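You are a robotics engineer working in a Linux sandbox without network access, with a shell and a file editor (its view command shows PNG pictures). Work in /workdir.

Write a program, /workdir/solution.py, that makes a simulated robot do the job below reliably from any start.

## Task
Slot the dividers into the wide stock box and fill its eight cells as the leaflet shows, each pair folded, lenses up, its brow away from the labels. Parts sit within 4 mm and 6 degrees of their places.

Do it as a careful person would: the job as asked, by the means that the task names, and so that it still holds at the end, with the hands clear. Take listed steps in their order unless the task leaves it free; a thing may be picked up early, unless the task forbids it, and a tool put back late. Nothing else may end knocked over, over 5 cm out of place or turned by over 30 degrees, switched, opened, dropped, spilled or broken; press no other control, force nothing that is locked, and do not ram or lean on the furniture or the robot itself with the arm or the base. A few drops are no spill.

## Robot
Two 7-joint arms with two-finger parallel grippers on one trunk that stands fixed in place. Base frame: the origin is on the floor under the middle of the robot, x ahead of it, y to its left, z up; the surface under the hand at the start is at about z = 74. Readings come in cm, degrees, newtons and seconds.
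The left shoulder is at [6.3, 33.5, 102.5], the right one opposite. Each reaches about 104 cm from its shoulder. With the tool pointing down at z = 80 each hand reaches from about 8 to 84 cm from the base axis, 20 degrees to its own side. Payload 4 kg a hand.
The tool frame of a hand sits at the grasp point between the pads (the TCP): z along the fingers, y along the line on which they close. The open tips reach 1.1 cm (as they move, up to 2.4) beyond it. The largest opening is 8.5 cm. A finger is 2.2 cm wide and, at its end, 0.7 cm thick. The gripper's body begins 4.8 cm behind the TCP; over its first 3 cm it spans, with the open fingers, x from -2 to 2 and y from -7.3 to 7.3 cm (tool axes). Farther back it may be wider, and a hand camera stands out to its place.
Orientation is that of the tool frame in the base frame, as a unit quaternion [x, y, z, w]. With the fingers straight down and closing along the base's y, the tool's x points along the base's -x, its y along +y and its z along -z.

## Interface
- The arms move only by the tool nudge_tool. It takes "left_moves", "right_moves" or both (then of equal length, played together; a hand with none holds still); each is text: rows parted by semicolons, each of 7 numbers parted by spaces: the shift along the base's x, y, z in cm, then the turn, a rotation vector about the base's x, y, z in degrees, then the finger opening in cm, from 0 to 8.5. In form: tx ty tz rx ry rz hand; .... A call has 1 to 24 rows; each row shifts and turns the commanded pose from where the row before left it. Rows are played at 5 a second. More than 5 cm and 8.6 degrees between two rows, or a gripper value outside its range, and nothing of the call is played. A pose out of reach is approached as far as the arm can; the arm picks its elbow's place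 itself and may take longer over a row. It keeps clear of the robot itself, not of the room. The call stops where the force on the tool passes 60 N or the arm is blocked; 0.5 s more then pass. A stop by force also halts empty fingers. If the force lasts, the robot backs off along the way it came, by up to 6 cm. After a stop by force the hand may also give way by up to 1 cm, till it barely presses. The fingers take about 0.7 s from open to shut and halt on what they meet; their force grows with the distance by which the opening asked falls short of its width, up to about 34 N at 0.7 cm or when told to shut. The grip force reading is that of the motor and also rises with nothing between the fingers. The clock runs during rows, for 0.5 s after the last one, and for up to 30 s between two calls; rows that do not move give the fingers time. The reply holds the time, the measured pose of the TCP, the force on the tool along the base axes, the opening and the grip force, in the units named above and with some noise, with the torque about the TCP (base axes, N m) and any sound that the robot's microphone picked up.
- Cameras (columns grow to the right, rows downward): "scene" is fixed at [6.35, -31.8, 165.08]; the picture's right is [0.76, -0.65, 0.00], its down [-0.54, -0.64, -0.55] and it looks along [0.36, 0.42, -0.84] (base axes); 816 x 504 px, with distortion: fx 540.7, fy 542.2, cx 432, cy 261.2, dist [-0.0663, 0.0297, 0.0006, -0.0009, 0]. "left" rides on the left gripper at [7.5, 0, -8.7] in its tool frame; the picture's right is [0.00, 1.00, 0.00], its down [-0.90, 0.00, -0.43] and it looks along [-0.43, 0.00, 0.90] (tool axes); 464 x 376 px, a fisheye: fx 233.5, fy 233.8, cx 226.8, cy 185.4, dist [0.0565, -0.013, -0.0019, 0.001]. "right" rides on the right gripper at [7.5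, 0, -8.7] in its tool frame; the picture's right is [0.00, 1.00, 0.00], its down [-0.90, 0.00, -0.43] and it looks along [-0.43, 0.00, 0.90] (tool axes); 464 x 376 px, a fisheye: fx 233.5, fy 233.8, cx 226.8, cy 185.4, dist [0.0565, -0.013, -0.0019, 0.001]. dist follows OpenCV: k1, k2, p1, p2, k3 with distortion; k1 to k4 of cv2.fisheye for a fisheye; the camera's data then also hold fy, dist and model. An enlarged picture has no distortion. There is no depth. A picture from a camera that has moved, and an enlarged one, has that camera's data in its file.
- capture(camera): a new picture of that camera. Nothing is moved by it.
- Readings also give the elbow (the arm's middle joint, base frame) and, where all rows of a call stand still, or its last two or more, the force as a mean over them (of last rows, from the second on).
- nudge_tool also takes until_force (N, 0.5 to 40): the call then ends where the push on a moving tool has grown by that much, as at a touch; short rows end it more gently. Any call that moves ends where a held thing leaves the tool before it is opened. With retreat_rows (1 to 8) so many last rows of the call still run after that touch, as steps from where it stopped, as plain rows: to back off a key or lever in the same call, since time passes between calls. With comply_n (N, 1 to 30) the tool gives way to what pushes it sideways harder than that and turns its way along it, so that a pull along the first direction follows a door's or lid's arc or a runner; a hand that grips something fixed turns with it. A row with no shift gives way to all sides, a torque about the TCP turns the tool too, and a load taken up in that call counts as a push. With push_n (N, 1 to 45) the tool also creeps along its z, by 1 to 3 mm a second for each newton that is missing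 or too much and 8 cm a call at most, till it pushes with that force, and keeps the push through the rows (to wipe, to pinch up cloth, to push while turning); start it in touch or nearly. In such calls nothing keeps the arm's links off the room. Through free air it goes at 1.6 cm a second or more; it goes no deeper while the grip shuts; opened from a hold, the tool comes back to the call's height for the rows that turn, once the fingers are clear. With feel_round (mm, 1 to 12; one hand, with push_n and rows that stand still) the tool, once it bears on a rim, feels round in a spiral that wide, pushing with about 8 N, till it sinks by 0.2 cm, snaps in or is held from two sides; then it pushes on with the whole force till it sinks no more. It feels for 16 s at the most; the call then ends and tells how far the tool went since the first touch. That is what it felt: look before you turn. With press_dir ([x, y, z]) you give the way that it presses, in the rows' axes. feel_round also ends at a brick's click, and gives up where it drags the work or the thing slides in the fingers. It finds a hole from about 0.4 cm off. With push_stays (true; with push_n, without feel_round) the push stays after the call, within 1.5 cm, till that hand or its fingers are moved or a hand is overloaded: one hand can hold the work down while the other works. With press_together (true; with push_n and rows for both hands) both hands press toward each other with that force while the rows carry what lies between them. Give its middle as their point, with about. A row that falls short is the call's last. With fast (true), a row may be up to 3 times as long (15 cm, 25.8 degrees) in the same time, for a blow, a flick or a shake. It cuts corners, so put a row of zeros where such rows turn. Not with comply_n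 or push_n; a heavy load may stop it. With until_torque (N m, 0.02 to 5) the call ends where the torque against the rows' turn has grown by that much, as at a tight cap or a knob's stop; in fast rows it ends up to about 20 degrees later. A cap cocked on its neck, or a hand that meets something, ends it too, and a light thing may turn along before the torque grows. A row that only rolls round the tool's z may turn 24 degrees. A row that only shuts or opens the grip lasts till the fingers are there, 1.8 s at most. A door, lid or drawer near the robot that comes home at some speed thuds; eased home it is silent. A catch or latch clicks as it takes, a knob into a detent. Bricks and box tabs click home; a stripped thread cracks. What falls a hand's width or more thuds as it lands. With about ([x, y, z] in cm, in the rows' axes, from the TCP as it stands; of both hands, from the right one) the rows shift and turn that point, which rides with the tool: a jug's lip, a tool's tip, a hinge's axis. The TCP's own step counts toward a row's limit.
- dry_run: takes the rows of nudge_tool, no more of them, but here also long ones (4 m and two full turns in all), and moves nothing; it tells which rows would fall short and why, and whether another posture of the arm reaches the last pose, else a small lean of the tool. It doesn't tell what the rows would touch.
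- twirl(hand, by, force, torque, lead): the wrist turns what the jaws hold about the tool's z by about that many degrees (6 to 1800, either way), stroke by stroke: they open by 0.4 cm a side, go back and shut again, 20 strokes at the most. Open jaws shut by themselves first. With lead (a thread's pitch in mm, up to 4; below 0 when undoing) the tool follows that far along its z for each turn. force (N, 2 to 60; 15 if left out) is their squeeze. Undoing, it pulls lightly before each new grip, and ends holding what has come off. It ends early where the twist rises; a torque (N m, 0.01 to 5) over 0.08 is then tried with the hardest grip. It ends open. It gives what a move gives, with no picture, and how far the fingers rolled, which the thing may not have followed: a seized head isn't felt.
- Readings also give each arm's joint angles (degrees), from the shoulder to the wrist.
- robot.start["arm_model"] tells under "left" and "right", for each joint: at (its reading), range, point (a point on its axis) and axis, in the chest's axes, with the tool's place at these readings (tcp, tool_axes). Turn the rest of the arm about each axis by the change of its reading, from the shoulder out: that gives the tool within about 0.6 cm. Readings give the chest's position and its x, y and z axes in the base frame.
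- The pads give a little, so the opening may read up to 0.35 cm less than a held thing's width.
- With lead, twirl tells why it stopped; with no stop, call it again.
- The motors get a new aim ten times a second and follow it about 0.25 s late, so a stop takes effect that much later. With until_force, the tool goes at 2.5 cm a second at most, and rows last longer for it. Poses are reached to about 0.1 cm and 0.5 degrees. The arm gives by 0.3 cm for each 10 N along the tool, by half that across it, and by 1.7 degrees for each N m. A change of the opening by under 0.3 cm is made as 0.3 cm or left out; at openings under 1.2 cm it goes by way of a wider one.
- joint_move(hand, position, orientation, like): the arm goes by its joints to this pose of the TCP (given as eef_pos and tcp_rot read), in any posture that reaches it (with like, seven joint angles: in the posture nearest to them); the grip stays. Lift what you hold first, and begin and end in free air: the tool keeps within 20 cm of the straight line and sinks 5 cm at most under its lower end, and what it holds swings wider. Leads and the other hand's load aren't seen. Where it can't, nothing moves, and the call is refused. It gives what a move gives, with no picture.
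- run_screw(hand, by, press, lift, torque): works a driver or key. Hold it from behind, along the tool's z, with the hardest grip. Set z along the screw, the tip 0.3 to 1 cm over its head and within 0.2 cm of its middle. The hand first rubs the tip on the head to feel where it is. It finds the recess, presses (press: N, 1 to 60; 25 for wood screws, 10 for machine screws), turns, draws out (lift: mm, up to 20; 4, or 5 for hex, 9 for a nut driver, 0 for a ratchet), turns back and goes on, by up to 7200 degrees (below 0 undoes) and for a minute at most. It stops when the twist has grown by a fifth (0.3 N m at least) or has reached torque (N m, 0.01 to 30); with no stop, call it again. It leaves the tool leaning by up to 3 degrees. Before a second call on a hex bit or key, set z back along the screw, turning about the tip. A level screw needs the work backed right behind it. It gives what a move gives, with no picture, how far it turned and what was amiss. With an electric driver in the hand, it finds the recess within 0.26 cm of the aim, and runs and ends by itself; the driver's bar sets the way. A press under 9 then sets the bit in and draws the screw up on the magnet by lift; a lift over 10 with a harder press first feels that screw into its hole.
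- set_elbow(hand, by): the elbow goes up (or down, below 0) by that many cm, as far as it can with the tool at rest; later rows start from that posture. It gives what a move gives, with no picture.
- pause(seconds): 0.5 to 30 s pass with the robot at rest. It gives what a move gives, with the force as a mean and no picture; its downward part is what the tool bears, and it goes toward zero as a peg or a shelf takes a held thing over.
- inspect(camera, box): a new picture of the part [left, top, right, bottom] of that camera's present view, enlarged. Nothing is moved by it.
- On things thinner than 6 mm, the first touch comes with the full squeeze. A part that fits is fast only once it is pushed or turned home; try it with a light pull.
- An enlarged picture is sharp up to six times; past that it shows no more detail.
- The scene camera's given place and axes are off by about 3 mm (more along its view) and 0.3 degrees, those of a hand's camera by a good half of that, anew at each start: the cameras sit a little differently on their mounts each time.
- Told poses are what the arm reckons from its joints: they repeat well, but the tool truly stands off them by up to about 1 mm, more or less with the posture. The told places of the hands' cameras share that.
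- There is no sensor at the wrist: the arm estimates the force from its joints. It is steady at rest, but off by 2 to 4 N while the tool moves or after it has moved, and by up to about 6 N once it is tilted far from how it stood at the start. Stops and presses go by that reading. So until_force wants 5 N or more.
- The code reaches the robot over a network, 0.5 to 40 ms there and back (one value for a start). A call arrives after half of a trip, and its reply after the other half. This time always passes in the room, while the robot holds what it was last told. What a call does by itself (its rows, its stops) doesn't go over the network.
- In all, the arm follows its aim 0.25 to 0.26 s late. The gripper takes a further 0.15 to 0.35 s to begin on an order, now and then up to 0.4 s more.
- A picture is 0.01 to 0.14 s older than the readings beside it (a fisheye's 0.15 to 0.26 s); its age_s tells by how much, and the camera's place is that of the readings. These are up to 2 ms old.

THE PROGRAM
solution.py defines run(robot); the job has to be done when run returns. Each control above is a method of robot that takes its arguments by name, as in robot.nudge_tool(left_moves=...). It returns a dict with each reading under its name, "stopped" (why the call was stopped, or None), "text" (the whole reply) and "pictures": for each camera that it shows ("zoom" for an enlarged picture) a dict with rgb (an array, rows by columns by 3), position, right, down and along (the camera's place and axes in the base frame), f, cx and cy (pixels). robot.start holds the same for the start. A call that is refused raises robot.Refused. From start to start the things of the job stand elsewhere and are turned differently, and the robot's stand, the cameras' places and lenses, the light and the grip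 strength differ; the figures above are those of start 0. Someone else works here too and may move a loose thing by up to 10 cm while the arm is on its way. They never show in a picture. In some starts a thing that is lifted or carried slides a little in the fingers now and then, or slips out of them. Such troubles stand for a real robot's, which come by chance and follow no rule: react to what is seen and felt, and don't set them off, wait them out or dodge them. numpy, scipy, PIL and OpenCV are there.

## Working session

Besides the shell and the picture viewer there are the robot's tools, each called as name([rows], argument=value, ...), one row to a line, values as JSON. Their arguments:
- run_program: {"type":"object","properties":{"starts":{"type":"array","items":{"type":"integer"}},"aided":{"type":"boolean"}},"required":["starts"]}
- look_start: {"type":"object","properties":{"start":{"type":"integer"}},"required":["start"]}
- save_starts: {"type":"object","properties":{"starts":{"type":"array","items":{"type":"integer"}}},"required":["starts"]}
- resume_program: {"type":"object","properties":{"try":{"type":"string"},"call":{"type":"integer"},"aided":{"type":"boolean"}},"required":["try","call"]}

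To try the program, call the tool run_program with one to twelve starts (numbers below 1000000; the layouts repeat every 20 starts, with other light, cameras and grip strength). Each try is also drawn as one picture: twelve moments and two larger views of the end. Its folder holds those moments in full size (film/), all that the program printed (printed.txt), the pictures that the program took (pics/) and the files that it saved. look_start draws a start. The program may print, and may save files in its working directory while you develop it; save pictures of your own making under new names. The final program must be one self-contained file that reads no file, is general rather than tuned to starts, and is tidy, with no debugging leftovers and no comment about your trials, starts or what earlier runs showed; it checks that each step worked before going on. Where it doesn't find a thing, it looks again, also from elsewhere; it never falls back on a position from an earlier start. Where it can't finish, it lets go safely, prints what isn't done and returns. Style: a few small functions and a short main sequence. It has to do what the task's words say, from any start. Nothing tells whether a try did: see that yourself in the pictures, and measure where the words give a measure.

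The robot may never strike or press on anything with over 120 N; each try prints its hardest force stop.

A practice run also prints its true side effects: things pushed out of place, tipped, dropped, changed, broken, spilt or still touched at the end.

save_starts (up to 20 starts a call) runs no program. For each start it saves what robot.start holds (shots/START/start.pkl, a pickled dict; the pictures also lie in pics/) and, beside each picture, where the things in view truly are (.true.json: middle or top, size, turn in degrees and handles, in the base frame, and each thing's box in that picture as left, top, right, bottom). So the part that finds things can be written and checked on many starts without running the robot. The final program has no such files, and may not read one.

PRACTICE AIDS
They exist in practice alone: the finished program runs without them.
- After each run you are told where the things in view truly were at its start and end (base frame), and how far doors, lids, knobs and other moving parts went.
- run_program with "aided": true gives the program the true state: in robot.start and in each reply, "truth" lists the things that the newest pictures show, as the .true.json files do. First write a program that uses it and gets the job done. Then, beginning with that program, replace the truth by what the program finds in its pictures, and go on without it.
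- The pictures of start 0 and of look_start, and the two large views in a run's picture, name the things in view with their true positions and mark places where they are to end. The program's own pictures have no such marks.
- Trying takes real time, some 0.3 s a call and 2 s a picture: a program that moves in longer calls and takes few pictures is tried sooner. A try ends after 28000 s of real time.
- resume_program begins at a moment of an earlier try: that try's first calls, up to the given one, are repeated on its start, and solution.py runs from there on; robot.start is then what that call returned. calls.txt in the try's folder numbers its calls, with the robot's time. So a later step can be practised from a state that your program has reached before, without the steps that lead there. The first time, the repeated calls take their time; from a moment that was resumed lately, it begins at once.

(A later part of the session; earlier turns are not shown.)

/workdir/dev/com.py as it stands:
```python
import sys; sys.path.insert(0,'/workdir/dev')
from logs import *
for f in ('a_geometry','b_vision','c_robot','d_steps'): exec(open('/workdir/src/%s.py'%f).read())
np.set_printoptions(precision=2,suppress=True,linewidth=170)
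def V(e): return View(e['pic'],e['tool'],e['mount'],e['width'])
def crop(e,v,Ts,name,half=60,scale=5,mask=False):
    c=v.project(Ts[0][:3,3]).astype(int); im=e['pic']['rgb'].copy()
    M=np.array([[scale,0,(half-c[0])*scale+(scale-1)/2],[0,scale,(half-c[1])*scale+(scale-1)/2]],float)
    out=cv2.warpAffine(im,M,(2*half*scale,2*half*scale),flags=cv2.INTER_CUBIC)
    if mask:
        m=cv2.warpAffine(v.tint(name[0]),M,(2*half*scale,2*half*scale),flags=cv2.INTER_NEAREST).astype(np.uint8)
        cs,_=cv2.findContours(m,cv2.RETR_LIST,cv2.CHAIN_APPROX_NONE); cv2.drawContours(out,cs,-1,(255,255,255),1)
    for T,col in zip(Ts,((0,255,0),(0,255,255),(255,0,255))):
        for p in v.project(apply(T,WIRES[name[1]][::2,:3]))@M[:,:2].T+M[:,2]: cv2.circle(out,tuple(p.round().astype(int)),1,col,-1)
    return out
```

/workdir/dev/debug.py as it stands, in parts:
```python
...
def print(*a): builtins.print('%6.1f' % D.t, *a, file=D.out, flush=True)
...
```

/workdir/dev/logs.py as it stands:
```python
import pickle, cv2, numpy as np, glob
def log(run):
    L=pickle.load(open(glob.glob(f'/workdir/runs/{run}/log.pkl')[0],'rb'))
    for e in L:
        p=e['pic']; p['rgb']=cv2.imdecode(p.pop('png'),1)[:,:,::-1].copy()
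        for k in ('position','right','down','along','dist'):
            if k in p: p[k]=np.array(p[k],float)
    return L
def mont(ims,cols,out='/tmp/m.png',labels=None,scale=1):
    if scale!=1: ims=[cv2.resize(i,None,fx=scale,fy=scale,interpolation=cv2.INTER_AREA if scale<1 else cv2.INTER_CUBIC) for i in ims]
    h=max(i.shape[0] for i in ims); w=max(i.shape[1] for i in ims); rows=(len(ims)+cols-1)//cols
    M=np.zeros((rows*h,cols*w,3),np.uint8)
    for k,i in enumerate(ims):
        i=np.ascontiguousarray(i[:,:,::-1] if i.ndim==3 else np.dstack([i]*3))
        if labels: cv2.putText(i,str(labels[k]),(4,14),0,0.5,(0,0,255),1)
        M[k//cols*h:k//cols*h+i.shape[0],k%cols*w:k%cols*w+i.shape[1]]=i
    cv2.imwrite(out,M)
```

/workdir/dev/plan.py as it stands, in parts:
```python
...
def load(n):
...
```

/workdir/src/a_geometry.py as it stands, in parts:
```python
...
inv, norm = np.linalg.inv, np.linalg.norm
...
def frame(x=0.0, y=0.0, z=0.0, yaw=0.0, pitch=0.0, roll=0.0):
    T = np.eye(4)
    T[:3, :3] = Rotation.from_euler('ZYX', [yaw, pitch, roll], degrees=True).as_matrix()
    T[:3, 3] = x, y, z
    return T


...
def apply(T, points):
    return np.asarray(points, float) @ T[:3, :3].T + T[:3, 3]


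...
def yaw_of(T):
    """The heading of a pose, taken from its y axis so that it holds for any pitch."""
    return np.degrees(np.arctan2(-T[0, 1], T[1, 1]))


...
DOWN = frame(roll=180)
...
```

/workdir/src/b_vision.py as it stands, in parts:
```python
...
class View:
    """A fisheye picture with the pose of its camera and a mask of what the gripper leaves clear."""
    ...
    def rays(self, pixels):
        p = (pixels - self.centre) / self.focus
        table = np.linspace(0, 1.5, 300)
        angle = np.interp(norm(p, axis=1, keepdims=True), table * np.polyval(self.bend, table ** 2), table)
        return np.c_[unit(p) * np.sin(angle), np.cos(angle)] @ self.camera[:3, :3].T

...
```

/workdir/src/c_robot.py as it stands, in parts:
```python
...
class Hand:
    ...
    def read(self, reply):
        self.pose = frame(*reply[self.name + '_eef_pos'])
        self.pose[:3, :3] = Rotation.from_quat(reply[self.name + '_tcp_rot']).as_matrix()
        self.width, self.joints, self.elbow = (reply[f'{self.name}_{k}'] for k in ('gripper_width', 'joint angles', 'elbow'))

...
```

```bash
cd /workdir; cat > dev/t38.py <<'E'
import pickle,glob,sys,numpy as np,os
exec(open('/workdir/src/a_geometry.py').read())
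np.set_printoptions(precision=2,suppress=True,linewidth=170)
for f in sorted(sum([glob.glob('/workdir/runs/%s_*/log.pkl'%r) for r in sys.argv[1:]],[])):
    L=pickle.load(open(f,'rb')); s=''
    for k,e in enumerate(L):
        if e['tag']!='insert_divider': continue
        d=[t for t in e['truth'] if 'divider' in t['name'] and t['centre'][2]>81]
        if not d: s+=' | -'; continue
        d=d[0]; Y=frame(*e['tool'][:3,3],yaw_of(e['tool']@DOWN)); p=apply(inv(Y),d['centre'])
        s+=' | %s %.2f %.2f %.2f t%d'%(d['name'][0],*p,d['tilt'])
    print(f.split('/')[-2],s)
E
python dev/t38.py 016 017 018 019 020 021 022
```

```text
016_start20  | b 0.43 0.04 -2.41 t1 | b 0.47 -0.05 -2.44 t0 | b 0.61 0.05 -2.34 t1 | w 2.73 -0.02 -2.39 t0 | w 2.78 -0.01 -2.26 t0 | w 2.85 0.05 -3.93 t2 | w 2.89 0.07 -3.75 t1 | w 3.10 -0.01 -2.01 t0
016_start21  | b 0.63 0.08 -2.50 t0 | b 0.67 0.01 -2.53 t0 | b 0.67 0.02 -2.37 t0 | w 2.93 -0.11 -2.33 t0 | w 4.41 -0.12 -2.40 t0 | w 3.13 -0.09 -2.40 t0 | w 2.66 -0.03 -2.42 t0
016_start22  | b 5.83 0.05 -2.39 t0 | b 3.02 0.09 -2.47 t0 | b 2.97 0.09 -2.35 t0 | b 3.01 0.03 -2.43 t0 | b 2.99 0.04 -2.43 t0 | b 3.54 0.03 -2.24 t1
016_start24  | b 0.54 0.04 -2.27 t0 | b 0.61 -0.02 -2.24 t0 | b 0.56 0.02 -2.41 t0 | w 2.67 -0.04 -2.30 t0 | w 2.64 0.01 -2.31 t0 | w 2.73 -0.04 -2.29 t0
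016_start31  | b 1.44 -0.04 -1.92 t0 | b 0.61 -0.04 -2.26 t0 | b 0.63 -0.06 -2.30 t0 | w 2.89 -0.02 -2.38 t0 | w 2.83 -0.11 -2.26 t0 | w 3.17 0.01 -2.17 t0
016_start37  | b 0.57 0.00 -2.33 t0 | b 0.46 0.03 -2.34 t0 | b 0.63 0.04 -2.39 t0 | w 2.80 -0.03 -2.24 t0 | w 2.71 -0.02 -2.31 t0 | w 8.12 0.16 -3.96 t4
017_start22  | b -2.85 0.04 -2.43 t0 | b -2.81 0.03 -2.43 t0 | b -2.72 0.04 -2.32 t0 | w 2.81 0.02 -2.38 t0 | w 2.83 -0.03 -2.44 t0 | w 2.72 -0.02 -2.33 t0
017_start23  | b -2.72 -0.01 -2.34 t0 | b 0.05 0.08 -2.24 t0 | b 0.05 0.02 -2.20 t0 | w -2.13 0.03 -2.33 t0 | w 2.82 0.03 -2.20 t0 | w 2.81 0.06 -2.37 t0
017_start24 
017_start31 
017_start37  | b 0.15 0.03 -2.38 t0 | b 0.08 0.09 -2.37 t0 | b 0.21 0.01 -2.41 t0 | w 2.74 -0.06 -2.53 t2 | w 2.86 -0.05 -2.26 t0 | w 2.82 0.05 -2.32 t0
017_start38  | b 0.12 0.07 -2.39 t0 | b 0.07 0.04 -2.48 t0 | b 0.01 0.02 -2.43 t0 | w 2.68 -0.07 -2.35 t0 | w 2.60 -0.04 -2.36 t0 | w -1.70 0.01 -2.40 t0 | w -3.17 -0.04 -2.31 t0 | w 2.69 0.02 -2.08 t0
018_start40  | b 0.64 -0.04 -2.46 t0 | b 0.22 -0.11 -2.53 t0 | b 0.04 -0.05 -2.48 t0 | w 2.85 -0.03 -2.33 t0 | w 2.68 -0.06 -2.33 t0 | w 2.51 -0.06 -2.42 t0
018_start42  | b 0.04 0.02 -2.32 t0 | b 0.00 0.11 -2.40 t0 | b 0.07 0.08 -2.24 t0 | w 2.35 0.02 -2.44 t0 | w 2.81 0.03 -2.34 t0 | w 2.53 -0.04 -2.31 t0
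018_start44  | b 0.42 0.07 -2.19 t0 | b 0.52 0.05 -2.30 t0 | b 0.06 0.04 -2.44 t0 | w 2.90 0.08 -2.36 t1 | w 2.74 -0.02 -2.35 t0 | w 2.70 0.05 -2.33 t0
018_start51  | b 6.43 0.03 -2.27 t0 | b 0.54 -0.01 -2.26 t0 | b 0.62 -0.01 -2.25 t0 | w 2.83 0.03 -2.39 t0 | w 2.87 0.02 -2.29 t0 | w 3.08 0.02 -2.06 t0
018_start57  | b 0.02 -0.02 -2.32 t0 | b 0.20 -0.03 -2.73 t0 | b 0.05 0.03 -2.35 t0 | w 2.90 0.04 -2.26 t1 | w 2.80 0.06 -2.35 t0 | w 2.57 0.00 -2.54 t1
018_start58  | b 0.19 -0.08 -2.33 t0 | b 0.22 -0.10 -2.64 t0 | b 0.13 -0.03 -2.47 t0 | w 2.71 0.00 -2.35 t0 | w 2.80 0.01 -2.41 t0 | w 2.74 -0.00 -2.31 t0
019_start60  | b 0.71 0.02 -2.27 t0 | b 0.11 0.05 -2.42 t0 | b 0.29 0.03 -2.36 t0 | w 2.82 -0.04 -2.32 t0 | w 2.86 -0.01 -2.33 t0 | w 2.76 0.00 -2.40 t0
019_start63  | b 0.10 -0.00 -2.39 t0 | b 0.14 -0.04 -2.45 t0 | b 0.21 -0.04 -2.39 t0 | w -2.05 0.08 -2.36 t0 | w 2.80 0.03 -2.32 t0 | w 2.78 -0.02 -2.38 t0
019_start68  | b 0.15 0.02 -2.44 t0 | b 0.15 -0.03 -2.44 t0 | b 0.19 0.00 -2.56 t0 | w 2.76 0.03 -2.49 t0 | w 2.77 -0.04 -2.28 t0 | w 2.80 0.01 -2.30 t0
019_start69  | b 0.43 0.09 -2.27 t1 | b 0.18 0.06 -2.41 t0 | b 0.61 0.05 -2.36 t0 | w 2.76 0.04 -2.36 t0 | w 2.88 0.05 -2.41 t0 | w 2.69 0.01 -2.27 t0
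019_start71  | b 6.41 0.05 -2.24 t0 | b 0.42 0.10 -2.33 t0 | b 0.46 -0.01 -2.71 t0 | b -6.00 -16.63 0.45 t7 | w 2.87 -0.07 -2.33 t0 | w 2.90 0.00 -2.25 t1 | w 2.79 -0.04 -2.36 t1 | w 2.70 -0.05 -2.30 t2 | w 2.85 -0.00 -2.09 t1 | w 2.77 -0.02 -2.41 t1 | w 2.82 0.01 -2.05 t3
019_start77  | b 0.12 -0.02 -2.31 t0 | b 0.04 -0.06 -2.31 t0 | b 0.10 0.03 -2.44 t0 | w 2.72 -0.01 -2.32 t0 | w 2.89 -0.02 -2.38 t0 | w 2.93 -0.02 -2.16 t0
020_start62 
020_start65 
020_start71 
020_start74 
021_start62  | b 0.13 0.02 -2.35 t0 | b 0.13 0.02 -2.50 t0 | b 0.18 -0.00 -2.62 t0 | b 0.18 -0.04 -2.41 t0 | w 2.40 -0.02 -2.50 t0 | w 2.83 -0.06 -2.36 t0 | w 2.99 -0.02 -2.32 t0
021_start71  | b 6.44 0.08 -2.29 t0 | b 0.25 0.06 -2.27 t0 | b 0.41 0.03 -2.41 t0 | b 0.47 0.02 -2.33 t0 | w 2.69 -0.01 -2.35 t0 | w 2.60 0.03 -2.39 t0 | w 3.03 0.01 -2.16 t0
022_start80  | b 0.42 -0.02 -2.33 t0 | b 0.11 0.07 -2.59 t0 | b 0.04 0.02 -2.58 t0 | w 2.56 -0.13 -2.45 t0 | w 2.85 -0.11 -2.36 t0 | w 2.71 -0.11 -2.48 t0
022_start91  | b 6.62 -0.01 -2.33 t0 | b 0.63 -0.08 -2.42 t0 | b 0.59 -0.03 -2.32 t0 | w 2.77 0.01 -2.44 t0 | w 2.75 -0.05 -2.27 t0 | w 3.08 -0.00 -2.06 t0
022_start92  | b 0.04 0.07 -2.93 t0 | b 0.11 0.03 -2.43 t0 | b -0.01 0.00 -2.55 t0 | w 2.81 0.01 -2.51 t0 | w 2.78 -0.07 -2.13 t0 | w 2.83 0.01 -2.16 t0
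022_start93  | b 0.18 -0.01 -2.46 t0 | b -0.03 0.00 -2.56 t0 | b 0.07 0.06 -2.43 t0 | w 2.61 0.01 -2.24 t0 | w 2.64 -0.03 -2.33 t0 | w 2.88 0.05 -2.40 t0
022_start94  | b 0.31 -0.03 -2.26 t0 | b 0.12 -0.01 -2.49 t0 | b 0.11 -0.00 -2.49 t1
022_start97  | b 0.09 0.02 -2.48 t0 | b 0.14 -0.03 -2.41 t0 | b 0.10 0.04 -2.48 t0 | b 0.17 -0.03 -2.59 t0 | w 2.83 -0.02 -2.41 t0 | w 2.77 0.05 -2.39 t0 | w 2.68 0.02 -2.25 t0
```

```bash
cd /workdir; cat > solution.py <<'E'
import pickle
def run(robot):
    out=[robot.capture(camera='right')]
    for box in ([20,40,232,190],[232,40,444,190],[20,180,232,330],[232,180,444,330],[170,0,290,90],[20,100,120,200],[20,20,444,330]):
        r=robot.inspect(camera='right',box=box); out.append(r)
        z=r['pictures']['zoom']; print(box,r['t'],z['rgb'].shape,{k:v for k,v in z.items() if k!='rgb'},list(r['pictures']),list(r)[:30])
    print(r['text'])
    pickle.dump(out,open('z.pkl','wb'))
E
```

```text
(no output)
```

resume_program(try="022_start94", call=65, aided=true)

```text
start 94: the program crashed; ended at 102 s after 2 calls; force stops 0; side effects: stock long1 is still touched; picture: runs/023_start94/film.png
truly, at the start (base frame, cm): brown divider middle [38.0, -34.7, 77.0], turned 0.0 degrees; white divider middle [50.1, 3.7, 77.0], turned -90.0 degrees; brown divider middle [38.0, -38.2, 77.0], turned 0.0 degrees; white divider middle [53.2, 3.7, 77.0], turned -90.0 degrees; brown divider middle [38.0, -41.7, 77.0], turned 0.0 degrees; white divider middle [56.3, 3.7, 77.0], turned -90.0 degrees; red sunglasses middle [52.3, -23.1, 76.2], turned -94.0 degrees; yellow sunglasses middle [27.4, 30.5, 76.2], turned -94.0 degrees; green sunglasses middle [35.7, -23.1, 76.2], turned -96.0 degrees; blue sunglasses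 middle [44.0, 30.5, 76.2], turned -96.0 degrees; red reading glasses middle [52.4, 30.5, 76.2], turned -85.0 degrees; yellow reading glasses middle [44.1, -23.1, 76.2], turned -88.0 degrees; green reading glasses middle [35.8, 30.5, 76.2], turned -88.0 degrees; blue reading glasses middle [27.5, -23.1, 76.2], turned -85.0 degrees; right temple arm middle [44.6, -22.5, 75.7], turned to 87.6 degrees (shut 88.0, open 0.0); left temple arm middle [53.1, -23.6, 75.1], turned to 85.0 degrees (shut 85.0, open 0.0)
truly, at the end (base frame, cm): brown divider middle [35.6, 18.8, 77.4], turned 0.0 degrees; white divider middle [50.1, 3.7, 77.0], turned -90.0 degrees; brown divider middle [35.7, 3.9, 84.8], turned 0.0 degrees; white divider middle [53.2, 3.7, 77.0], turned -90.0 degrees; brown divider middle [38.0, -41.7, 77.0], turned 0.0 degrees; white divider middle [56.3, 3.7, 77.0], turned -90.0 degrees; red sunglasses middle [52.3, -23.1, 76.2], turned -94.0 degrees; yellow sunglasses middle [27.4, 30.5, 76.2], turned -94.0 degrees; green sunglasses middle [35.7, -23.1, 76.2], turned -96.0 degrees; blue sunglasses middle [44.0, 30.5, 76.2], turned -96.0 degrees; red reading glasses middle [52.4, 30.5, 76.2], turned -85.0 degrees; yellow reading glasses middle [44.1, -23.1, 76.2], turned -88.0 degrees; green reading glasses middle [35.8, 30.5, 76.2], turned -88.0 degrees; blue reading glasses middle [27.5, -23.1, 76.2], turned -85.0 degrees; wide stock box middle [35.5, 3.9, 76.6], turned -90.0 degrees; stock box board middle [40.0, -1.5, 75.0], turned -90.0 degrees
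truly, parts that move: right temple arm turns from 88 (shut) to 0 (open) degrees: 87.6 at the start, 87.6 to 87.6 on the way, 87.6 at the end; left temple arm turns from 85 (shut) to 0 (open) degrees: 85 at the start, 85 to 85 on the way, 85 at the end; right temple arm turns from 88 (shut) to 0 (open) degrees: 87.6 at the start, 87.6 to 87.6 on the way, 87.6 at the end; right temple arm turns from 88 (shut) to 0 (open) degrees: 87.6 at the start, 87.6 to 87.6 on the way, 87.6 at the end; right temple arm turns from 88 (shut) to 0 (open) degrees: 87.6 at the start, 87.6 to 87.6 on the way, 87.6 at the end; right temple arm turns from 88 (shut) to 0 (open) degrees: 87.6 at the start, 87.6 to 87.6 on the way, 87.6 at the end; right temple arm turns from 88 (shut) to 0 (open) degrees: 87.6 at the start, 87.6 to 87.6 on the way, 87.6 at the end
Traceback (most recent call last):
  File "solution.py", line 6, in run
    z=r['pictures']['zoom']; print(box,r['t'],z['rgb'].shape,{k:v for k,v in z.items() if k!='rgb'},list(r['pictures']),list(r)[:30])
                                       ~^^^^^
KeyError: 't'
```

```bash
cd /workdir; sed -i "s/print(box,r\['t'\],/print(box,/" solution.py; cat solution.py
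```

```text
import pickle
def run(robot):
    out=[robot.capture(camera='right')]
    for box in ([20,40,232,190],[232,40,444,190],[20,180,232,330],[232,180,444,330],[170,0,290,90],[20,100,120,200],[20,20,444,330]):
        r=robot.inspect(camera='right',box=box); out.append(r)
        z=r['pictures']['zoom']; print(box,z['rgb'].shape,{k:v for k,v in z.items() if k!='rgb'},list(r['pictures']),list(r)[:30])
    print(r['text'])
    pickle.dump(out,open('z.pkl','wb'))
```

resume_program(try="022_start94", call=65, aided=true)

```text
start 94: the program ran to its end; ended at 102 s after 8 calls; force stops 0; side effects: stock long1 is still touched; picture: runs/024_start94/film.png
truly, at the start (base frame, cm): brown divider middle [38.0, -34.7, 77.0], turned 0.0 degrees; white divider middle [50.1, 3.7, 77.0], turned -90.0 degrees; brown divider middle [38.0, -38.2, 77.0], turned 0.0 degrees; white divider middle [53.2, 3.7, 77.0], turned -90.0 degrees; brown divider middle [38.0, -41.7, 77.0], turned 0.0 degrees; white divider middle [56.3, 3.7, 77.0], turned -90.0 degrees; red sunglasses middle [52.3, -23.1, 76.2], turned -94.0 degrees; yellow sunglasses middle [27.4, 30.5, 76.2], turned -94.0 degrees; green sunglasses middle [35.7, -23.1, 76.2], turned -96.0 degrees; blue sunglasses middle [44.0, 30.5, 76.2], turned -96.0 degrees; red reading glasses middle [52.4, 30.5, 76.2], turned -85.0 degrees; yellow reading glasses middle [44.1, -23.1, 76.2], turned -88.0 degrees; green reading glasses middle [35.8, 30.5, 76.2], turned -88.0 degrees; blue reading glasses middle [27.5, -23.1, 76.2], turned -85.0 degrees; right temple arm middle [44.6, -22.5, 75.7], turned to 87.6 degrees (shut 88.0, open 0.0); left temple arm middle [53.1, -23.6, 75.1], turned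 to 85.0 degrees (shut 85.0, open 0.0)
truly, at the end (base frame, cm): brown divider middle [35.6, 18.8, 77.4], turned 0.0 degrees; white divider middle [50.1, 3.7, 77.0], turned -90.0 degrees; brown divider middle [35.7, 3.9, 84.8], turned 0.0 degrees; white divider middle [53.2, 3.7, 77.0], turned -90.0 degrees; brown divider middle [38.0, -41.7, 77.0], turned 0.0 degrees; white divider middle [56.3, 3.7, 77.0], turned -90.0 degrees; red sunglasses middle [52.3, -23.1, 76.2], turned -94.0 degrees; yellow sunglasses middle [27.4, 30.5, 76.2], turned -94.0 degrees; green sunglasses middle [35.7, -23.1, 76.2], turned -96.0 degrees; blue sunglasses middle [44.0, 30.5, 76.2], turned -96.0 degrees; red reading glasses middle [52.4, 30.5, 76.2], turned -85.0 degrees; yellow reading glasses middle [44.1, -23.1, 76.2], turned -88.0 degrees; green reading glasses middle [35.8, 30.5, 76.2], turned -88.0 degrees; blue reading glasses middle [27.5, -23.1, 76.2], turned -85.0 degrees; wide stock box middle [35.5, 3.9, 76.6], turned -90.0 degrees; stock box board middle [40.0, -1.5, 75.0], turned -90.0 degrees
truly, parts that move: right temple arm turns from 88 (shut) to 0 (open) degrees: 87.6 at the start, 87.6 to 87.6 on the way, 87.6 at the end; left temple arm turns from 85 (shut) to 0 (open) degrees: 85 at the start, 85 to 85 on the way, 85 at the end
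own': array([-0.9384, -0.0036,  0.3453]), 'along': array([-3.453e-01, -1.000e-04, -9.384e-01]), 'f': 330.0, 'cx': 455.5, 'cy': 387.5, 'age_s': 0.238} ['zoom'] ['stopped', 'text', '1.41 times; it has an f, cx and cy of its own', 'truth', 'pictures']
[232, 40, 444, 190] (464, 464, 3) {'position': array([42.3 ,  3.83, 96.67]), 'right': array([ 0.0035, -1.    , -0.0011]), 'down': array([-0.9384, -0.0036,  0.3453]), 'along': array([-3.454e-01, -2.000e-04, -9.384e-01]), 'f': 310.6, 'cx': -7.2, 'cy': 385.1, 'age_s': 0.235} ['zoom'] ['stopped', 'text', '1.33 times; it has an f, cx and cy of its own', 'truth', 'pictures']
[20, 180, 232, 330] (464, 464, 3) {'position': array([42.3 ,  3.83, 96.67]), 'right': array([ 0.0034, -1.    , -0.0011]), 'down': array([-0.9384, -0.0036,  0.3454]), 'along': array([-3.454e-01, -1.000e-04, -9.384e-01]), 'f': 330.7, 'cx': 455.4, 'cy': 77.6, 'age_s': 0.242} ['zoom'] ['stopped', 'text', '1.42 times; it has an f, cx and cy of its own', 'truth', 'pictures']
[232, 180, 444, 330] (464, 464, 3) {'position': array([42.3 ,  3.83, 96.67]), 'right': array([ 0.0033, -1.    , -0.0011]), 'down': array([-0.9384, -0.0035,  0.3454]), 'along': array([-3.454e-01, -1.000e-04, -9.384e-01]), 'f': 311.5, 'cx': -7.2, 'cy': 80.0, 'age_s': 0.249} ['zoom'] ['stopped', 'text', '1.33 times; it has an f, cx and cy of its own', 'truth', 'pictures']
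[170, 0, 290, 90] (464, 464, 3) {'position': array([42.3 ,  3.84, 96.67]), 'right': array([ 0.0032, -1.    , -0.0011]), 'down': array([-0.9385, -0.0034,  0.3453]), 'along': array([-0.3453, -0.    , -0.9385]), 'f': 718.9, 'cx': 218.7, 'cy': 744.6, 'age_s': 0.222} ['zoom'] ['stopped', 'text', '3.08 times; it has an f, cx and cy of its own', 'truth', 'pictures']
[20, 100, 120, 200] (464, 464, 3) {'position': array([42.29,  3.84, 96.67]), 'right': array([ 0.0032, -1.    , -0.0011]), 'down': array([-0.9385, -0.0034,  0.3453]), 'along': array([-0.3453, -0.    , -0.9385]), 'f': 631.7, 'cx': 771.3, 'cy': 365.1, 'age_s': 0.239} ['zoom'] ['stopped', 'text', '2.71 times; it has an f, cx and cy of its own', 'truth', 'pictures']
[20, 20, 444, 330] (464, 464, 3) {'position': array([42.29,  3.84, 96.68]), 'right': array([ 0.0032, -1.    , -0.0011]), 'down': array([-0.9385, -0.0035,  0.3453]), 'along': array([-0.3453, -0.    , -0.9385]), 'f': 150.1, 'cx': 220.5, 'cy': 248.8, 'age_s': 0.236} ['zoom'] ['stopped', 'text', '0.64 times; it has an f, cx and cy of its own', 'truth', 'pictures']
0.64 times; it has an f, cx and cy of its own
```

```bash
cd /workdir; python - <<'E'
import pickle,sys
sys.path.insert(0,'dev')
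from logs import *
o=pickle.load(open('runs/024_start94/z.pkl','rb'))
mont([o[0]['pictures']['right']['rgb']]+[r['pictures']['zoom']['rgb'] for r in o[1:]],4)
print(o[0]['pictures']['right'].keys(), o[0].keys())
E
```

```text
dict_keys(['position', 'right', 'down', 'along', 'f', 'cx', 'cy', 'fy', 'dist', 'model', 'age_s', 'rgb']) dict_keys(['stopped', 'text', 'taken', 'truth', 'pictures'])
```

View /tmp/m.png

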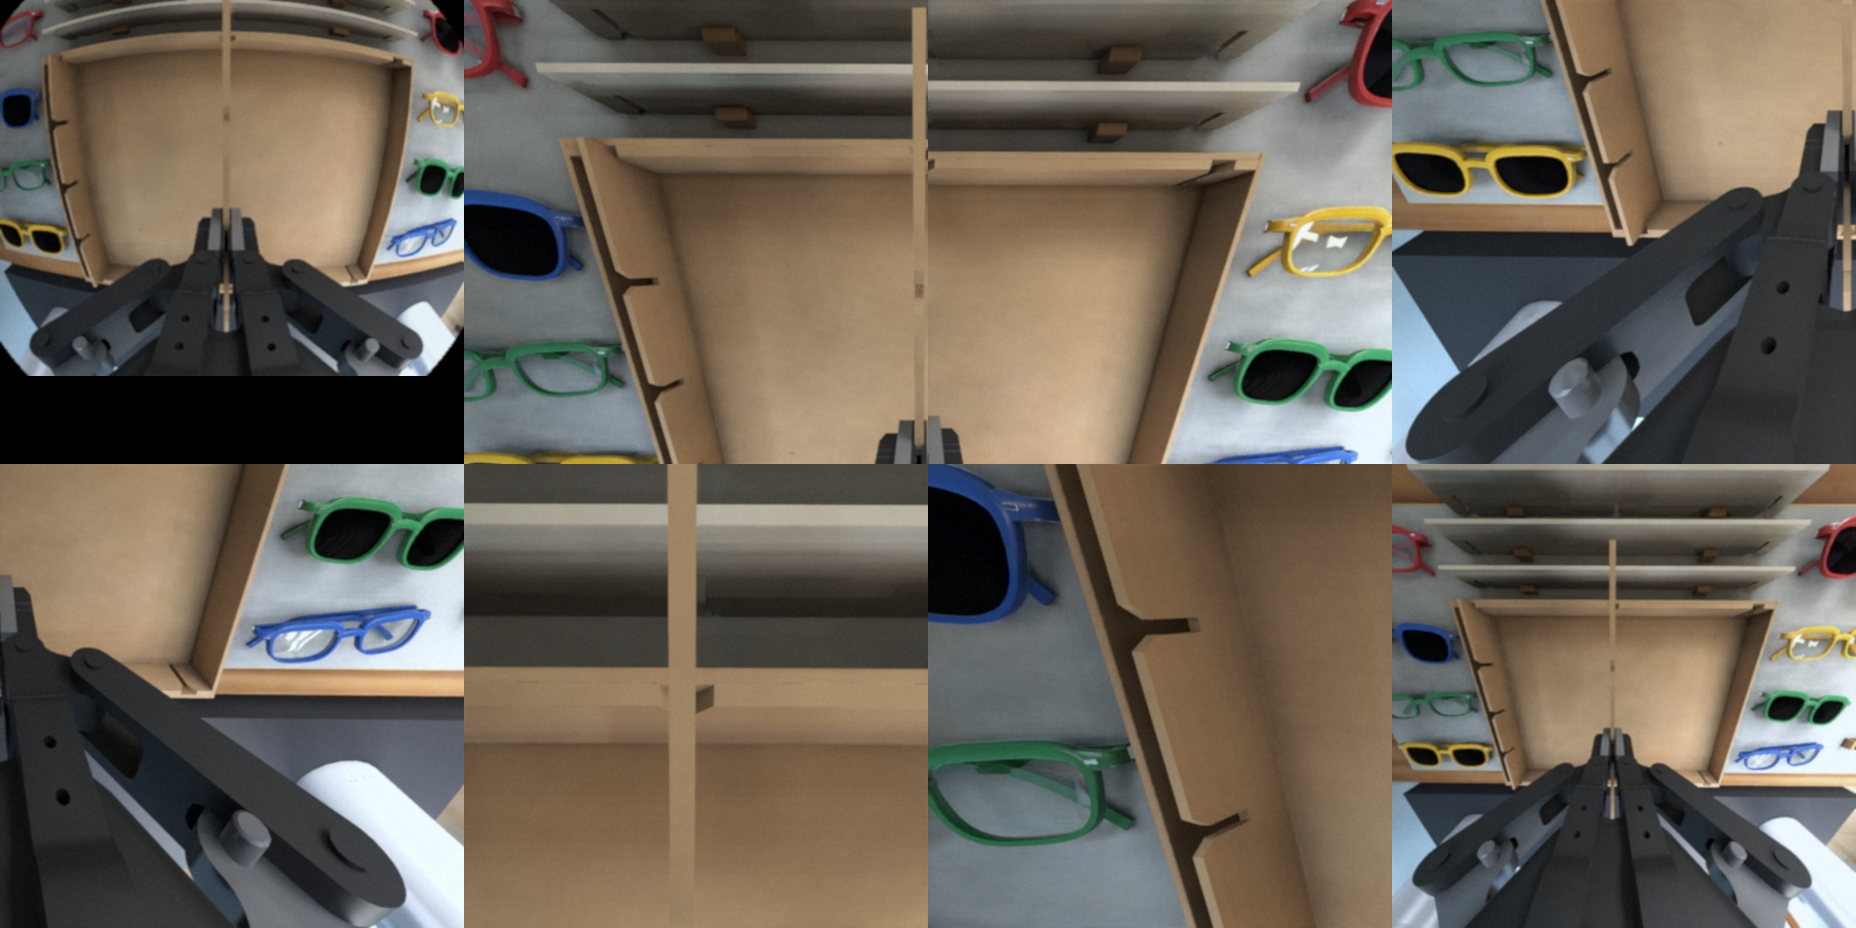

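```bash
cd /workdir; cat > /tmp/a.py <<'E'
import pickle,sys,json
exec(open('/workdir/dev/com.py').read())
o=pickle.load(open('runs/024_start94/z.pkl','rb'))
p=o[0]['pictures']['right']
cam=np.eye(4); cam[:3]=np.transpose([p[k] for k in ('right','down','along','position')])
v=View(p,cam,np.eye(4),0.3)
for r,b in zip(o[1:],([20,40,232,190],[232,40,444,190],[20,180,232,330],[232,180,444,330],[170,0,290,90],[20,100,120,200])):
    z=r['pictures']['zoom']
    rows,cols=np.mgrid[b[1]:b[3],b[0]:b[2]]
    q=v.rays(np.c_[cols.ravel(),rows.ravel()])@cam[:3,:3]
    px=(q[:,:2]/q[:,2:]*z['f']+[z['cx']-.5,z['cy']-.5]).reshape(*rows.shape,2).astype(np.float32)
    part=cv2.remap(np.log(cv2.GaussianBlur(z['rgb'].astype(np.float32),(0,0),2)+8),px,None,cv2.INTER_LINEAR,borderMode=cv2.BORDER_REPLICATE)
    d=v.log[rows,cols]-part
    print(b,px.min((0,1)),px.max((0,1)),np.median(d,(0,1)),cv2.phaseCorrelate(v.log[rows,cols].mean(2),part.mean(2),cv2.createHanningWindow(rows.shape[::-1],cv2.CV_32F))[0])
c=json.load(open('runs/005_start3/pics/023_zoom.json')); im=cv2.imread('runs/005_start3/pics/023_zoom.png')[:,:,::-1]
P=np.array(c['position']);R=np.array([c['right'],c['down'],c['along']]); print(c)
def proj(p):
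    q=(p-P)@R.T; return q[...,:2]/q[...,2:]*c['f']+[c['cx']-.5,c['cy']-.5]
ims=[im]
for x0 in (38-11.95,38+11.95):
    x,z=np.meshgrid(np.arange(x0-3,x0+3,0.012),np.arange(80,74,-0.012))
    o=cv2.remap(np.ascontiguousarray(im),proj(np.stack([x,-39.7+0.15+0*x,z],-1)).astype(np.float32),None,cv2.INTER_CUBIC)
    for k in np.arange(0,500,41.67).astype(int): o[k,::5]=(0,255,0); o[::5,k]=(0,255,0)
    ims.append(o)
mont(ims,3)
E
python /tmp/a.py
```

```text
[20, 40, 232, 190] [ 1.75 69.09] [462.44 394.51] [-0.11 -0.11 -0.11] (0.5242562301805265, 0.03735341789867164)
[232, 40, 444, 190] [-0.13 72.  ] [460.45 391.94] [-0.04 -0.04 -0.04] (-0.007691881542527312, -0.11831138262486718)
[20, 180, 232, 330] [ 1.71 68.08] [462.36 393.2 ] [-0.19 -0.19 -0.19] (0.6592722392396837, -0.24724840500138612)
[232, 180, 444, 330] [-0.11 70.73] [460.72 390.57] [0.1 0.1 0.1] (-0.1087030695875768, -0.01475024844744155)
[170, 0, 290, 90] [ 1.31 29.04] [460.97 434.6 ] [-0.08 -0.09 -0.09] (0.24134130393985487, 0.16697546863510127)
[20, 100, 120, 200] [ 2.84 48.99] [462.1  414.19] [-0.05 -0.05 -0.05] (0.7574794416899735, -0.16937035734105876)
{'position': [37.98, -24.52, 98.18], 'right': [1.0, 0.0036, 0.0032], 'down': [0.0012, -0.8165, 0.5774], 'along': [0.0047, -0.5774, -0.8164], 'f': 1229.4, 'cx': 680.7, 'cy': 240.0, 'age_s': 0.207}
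```

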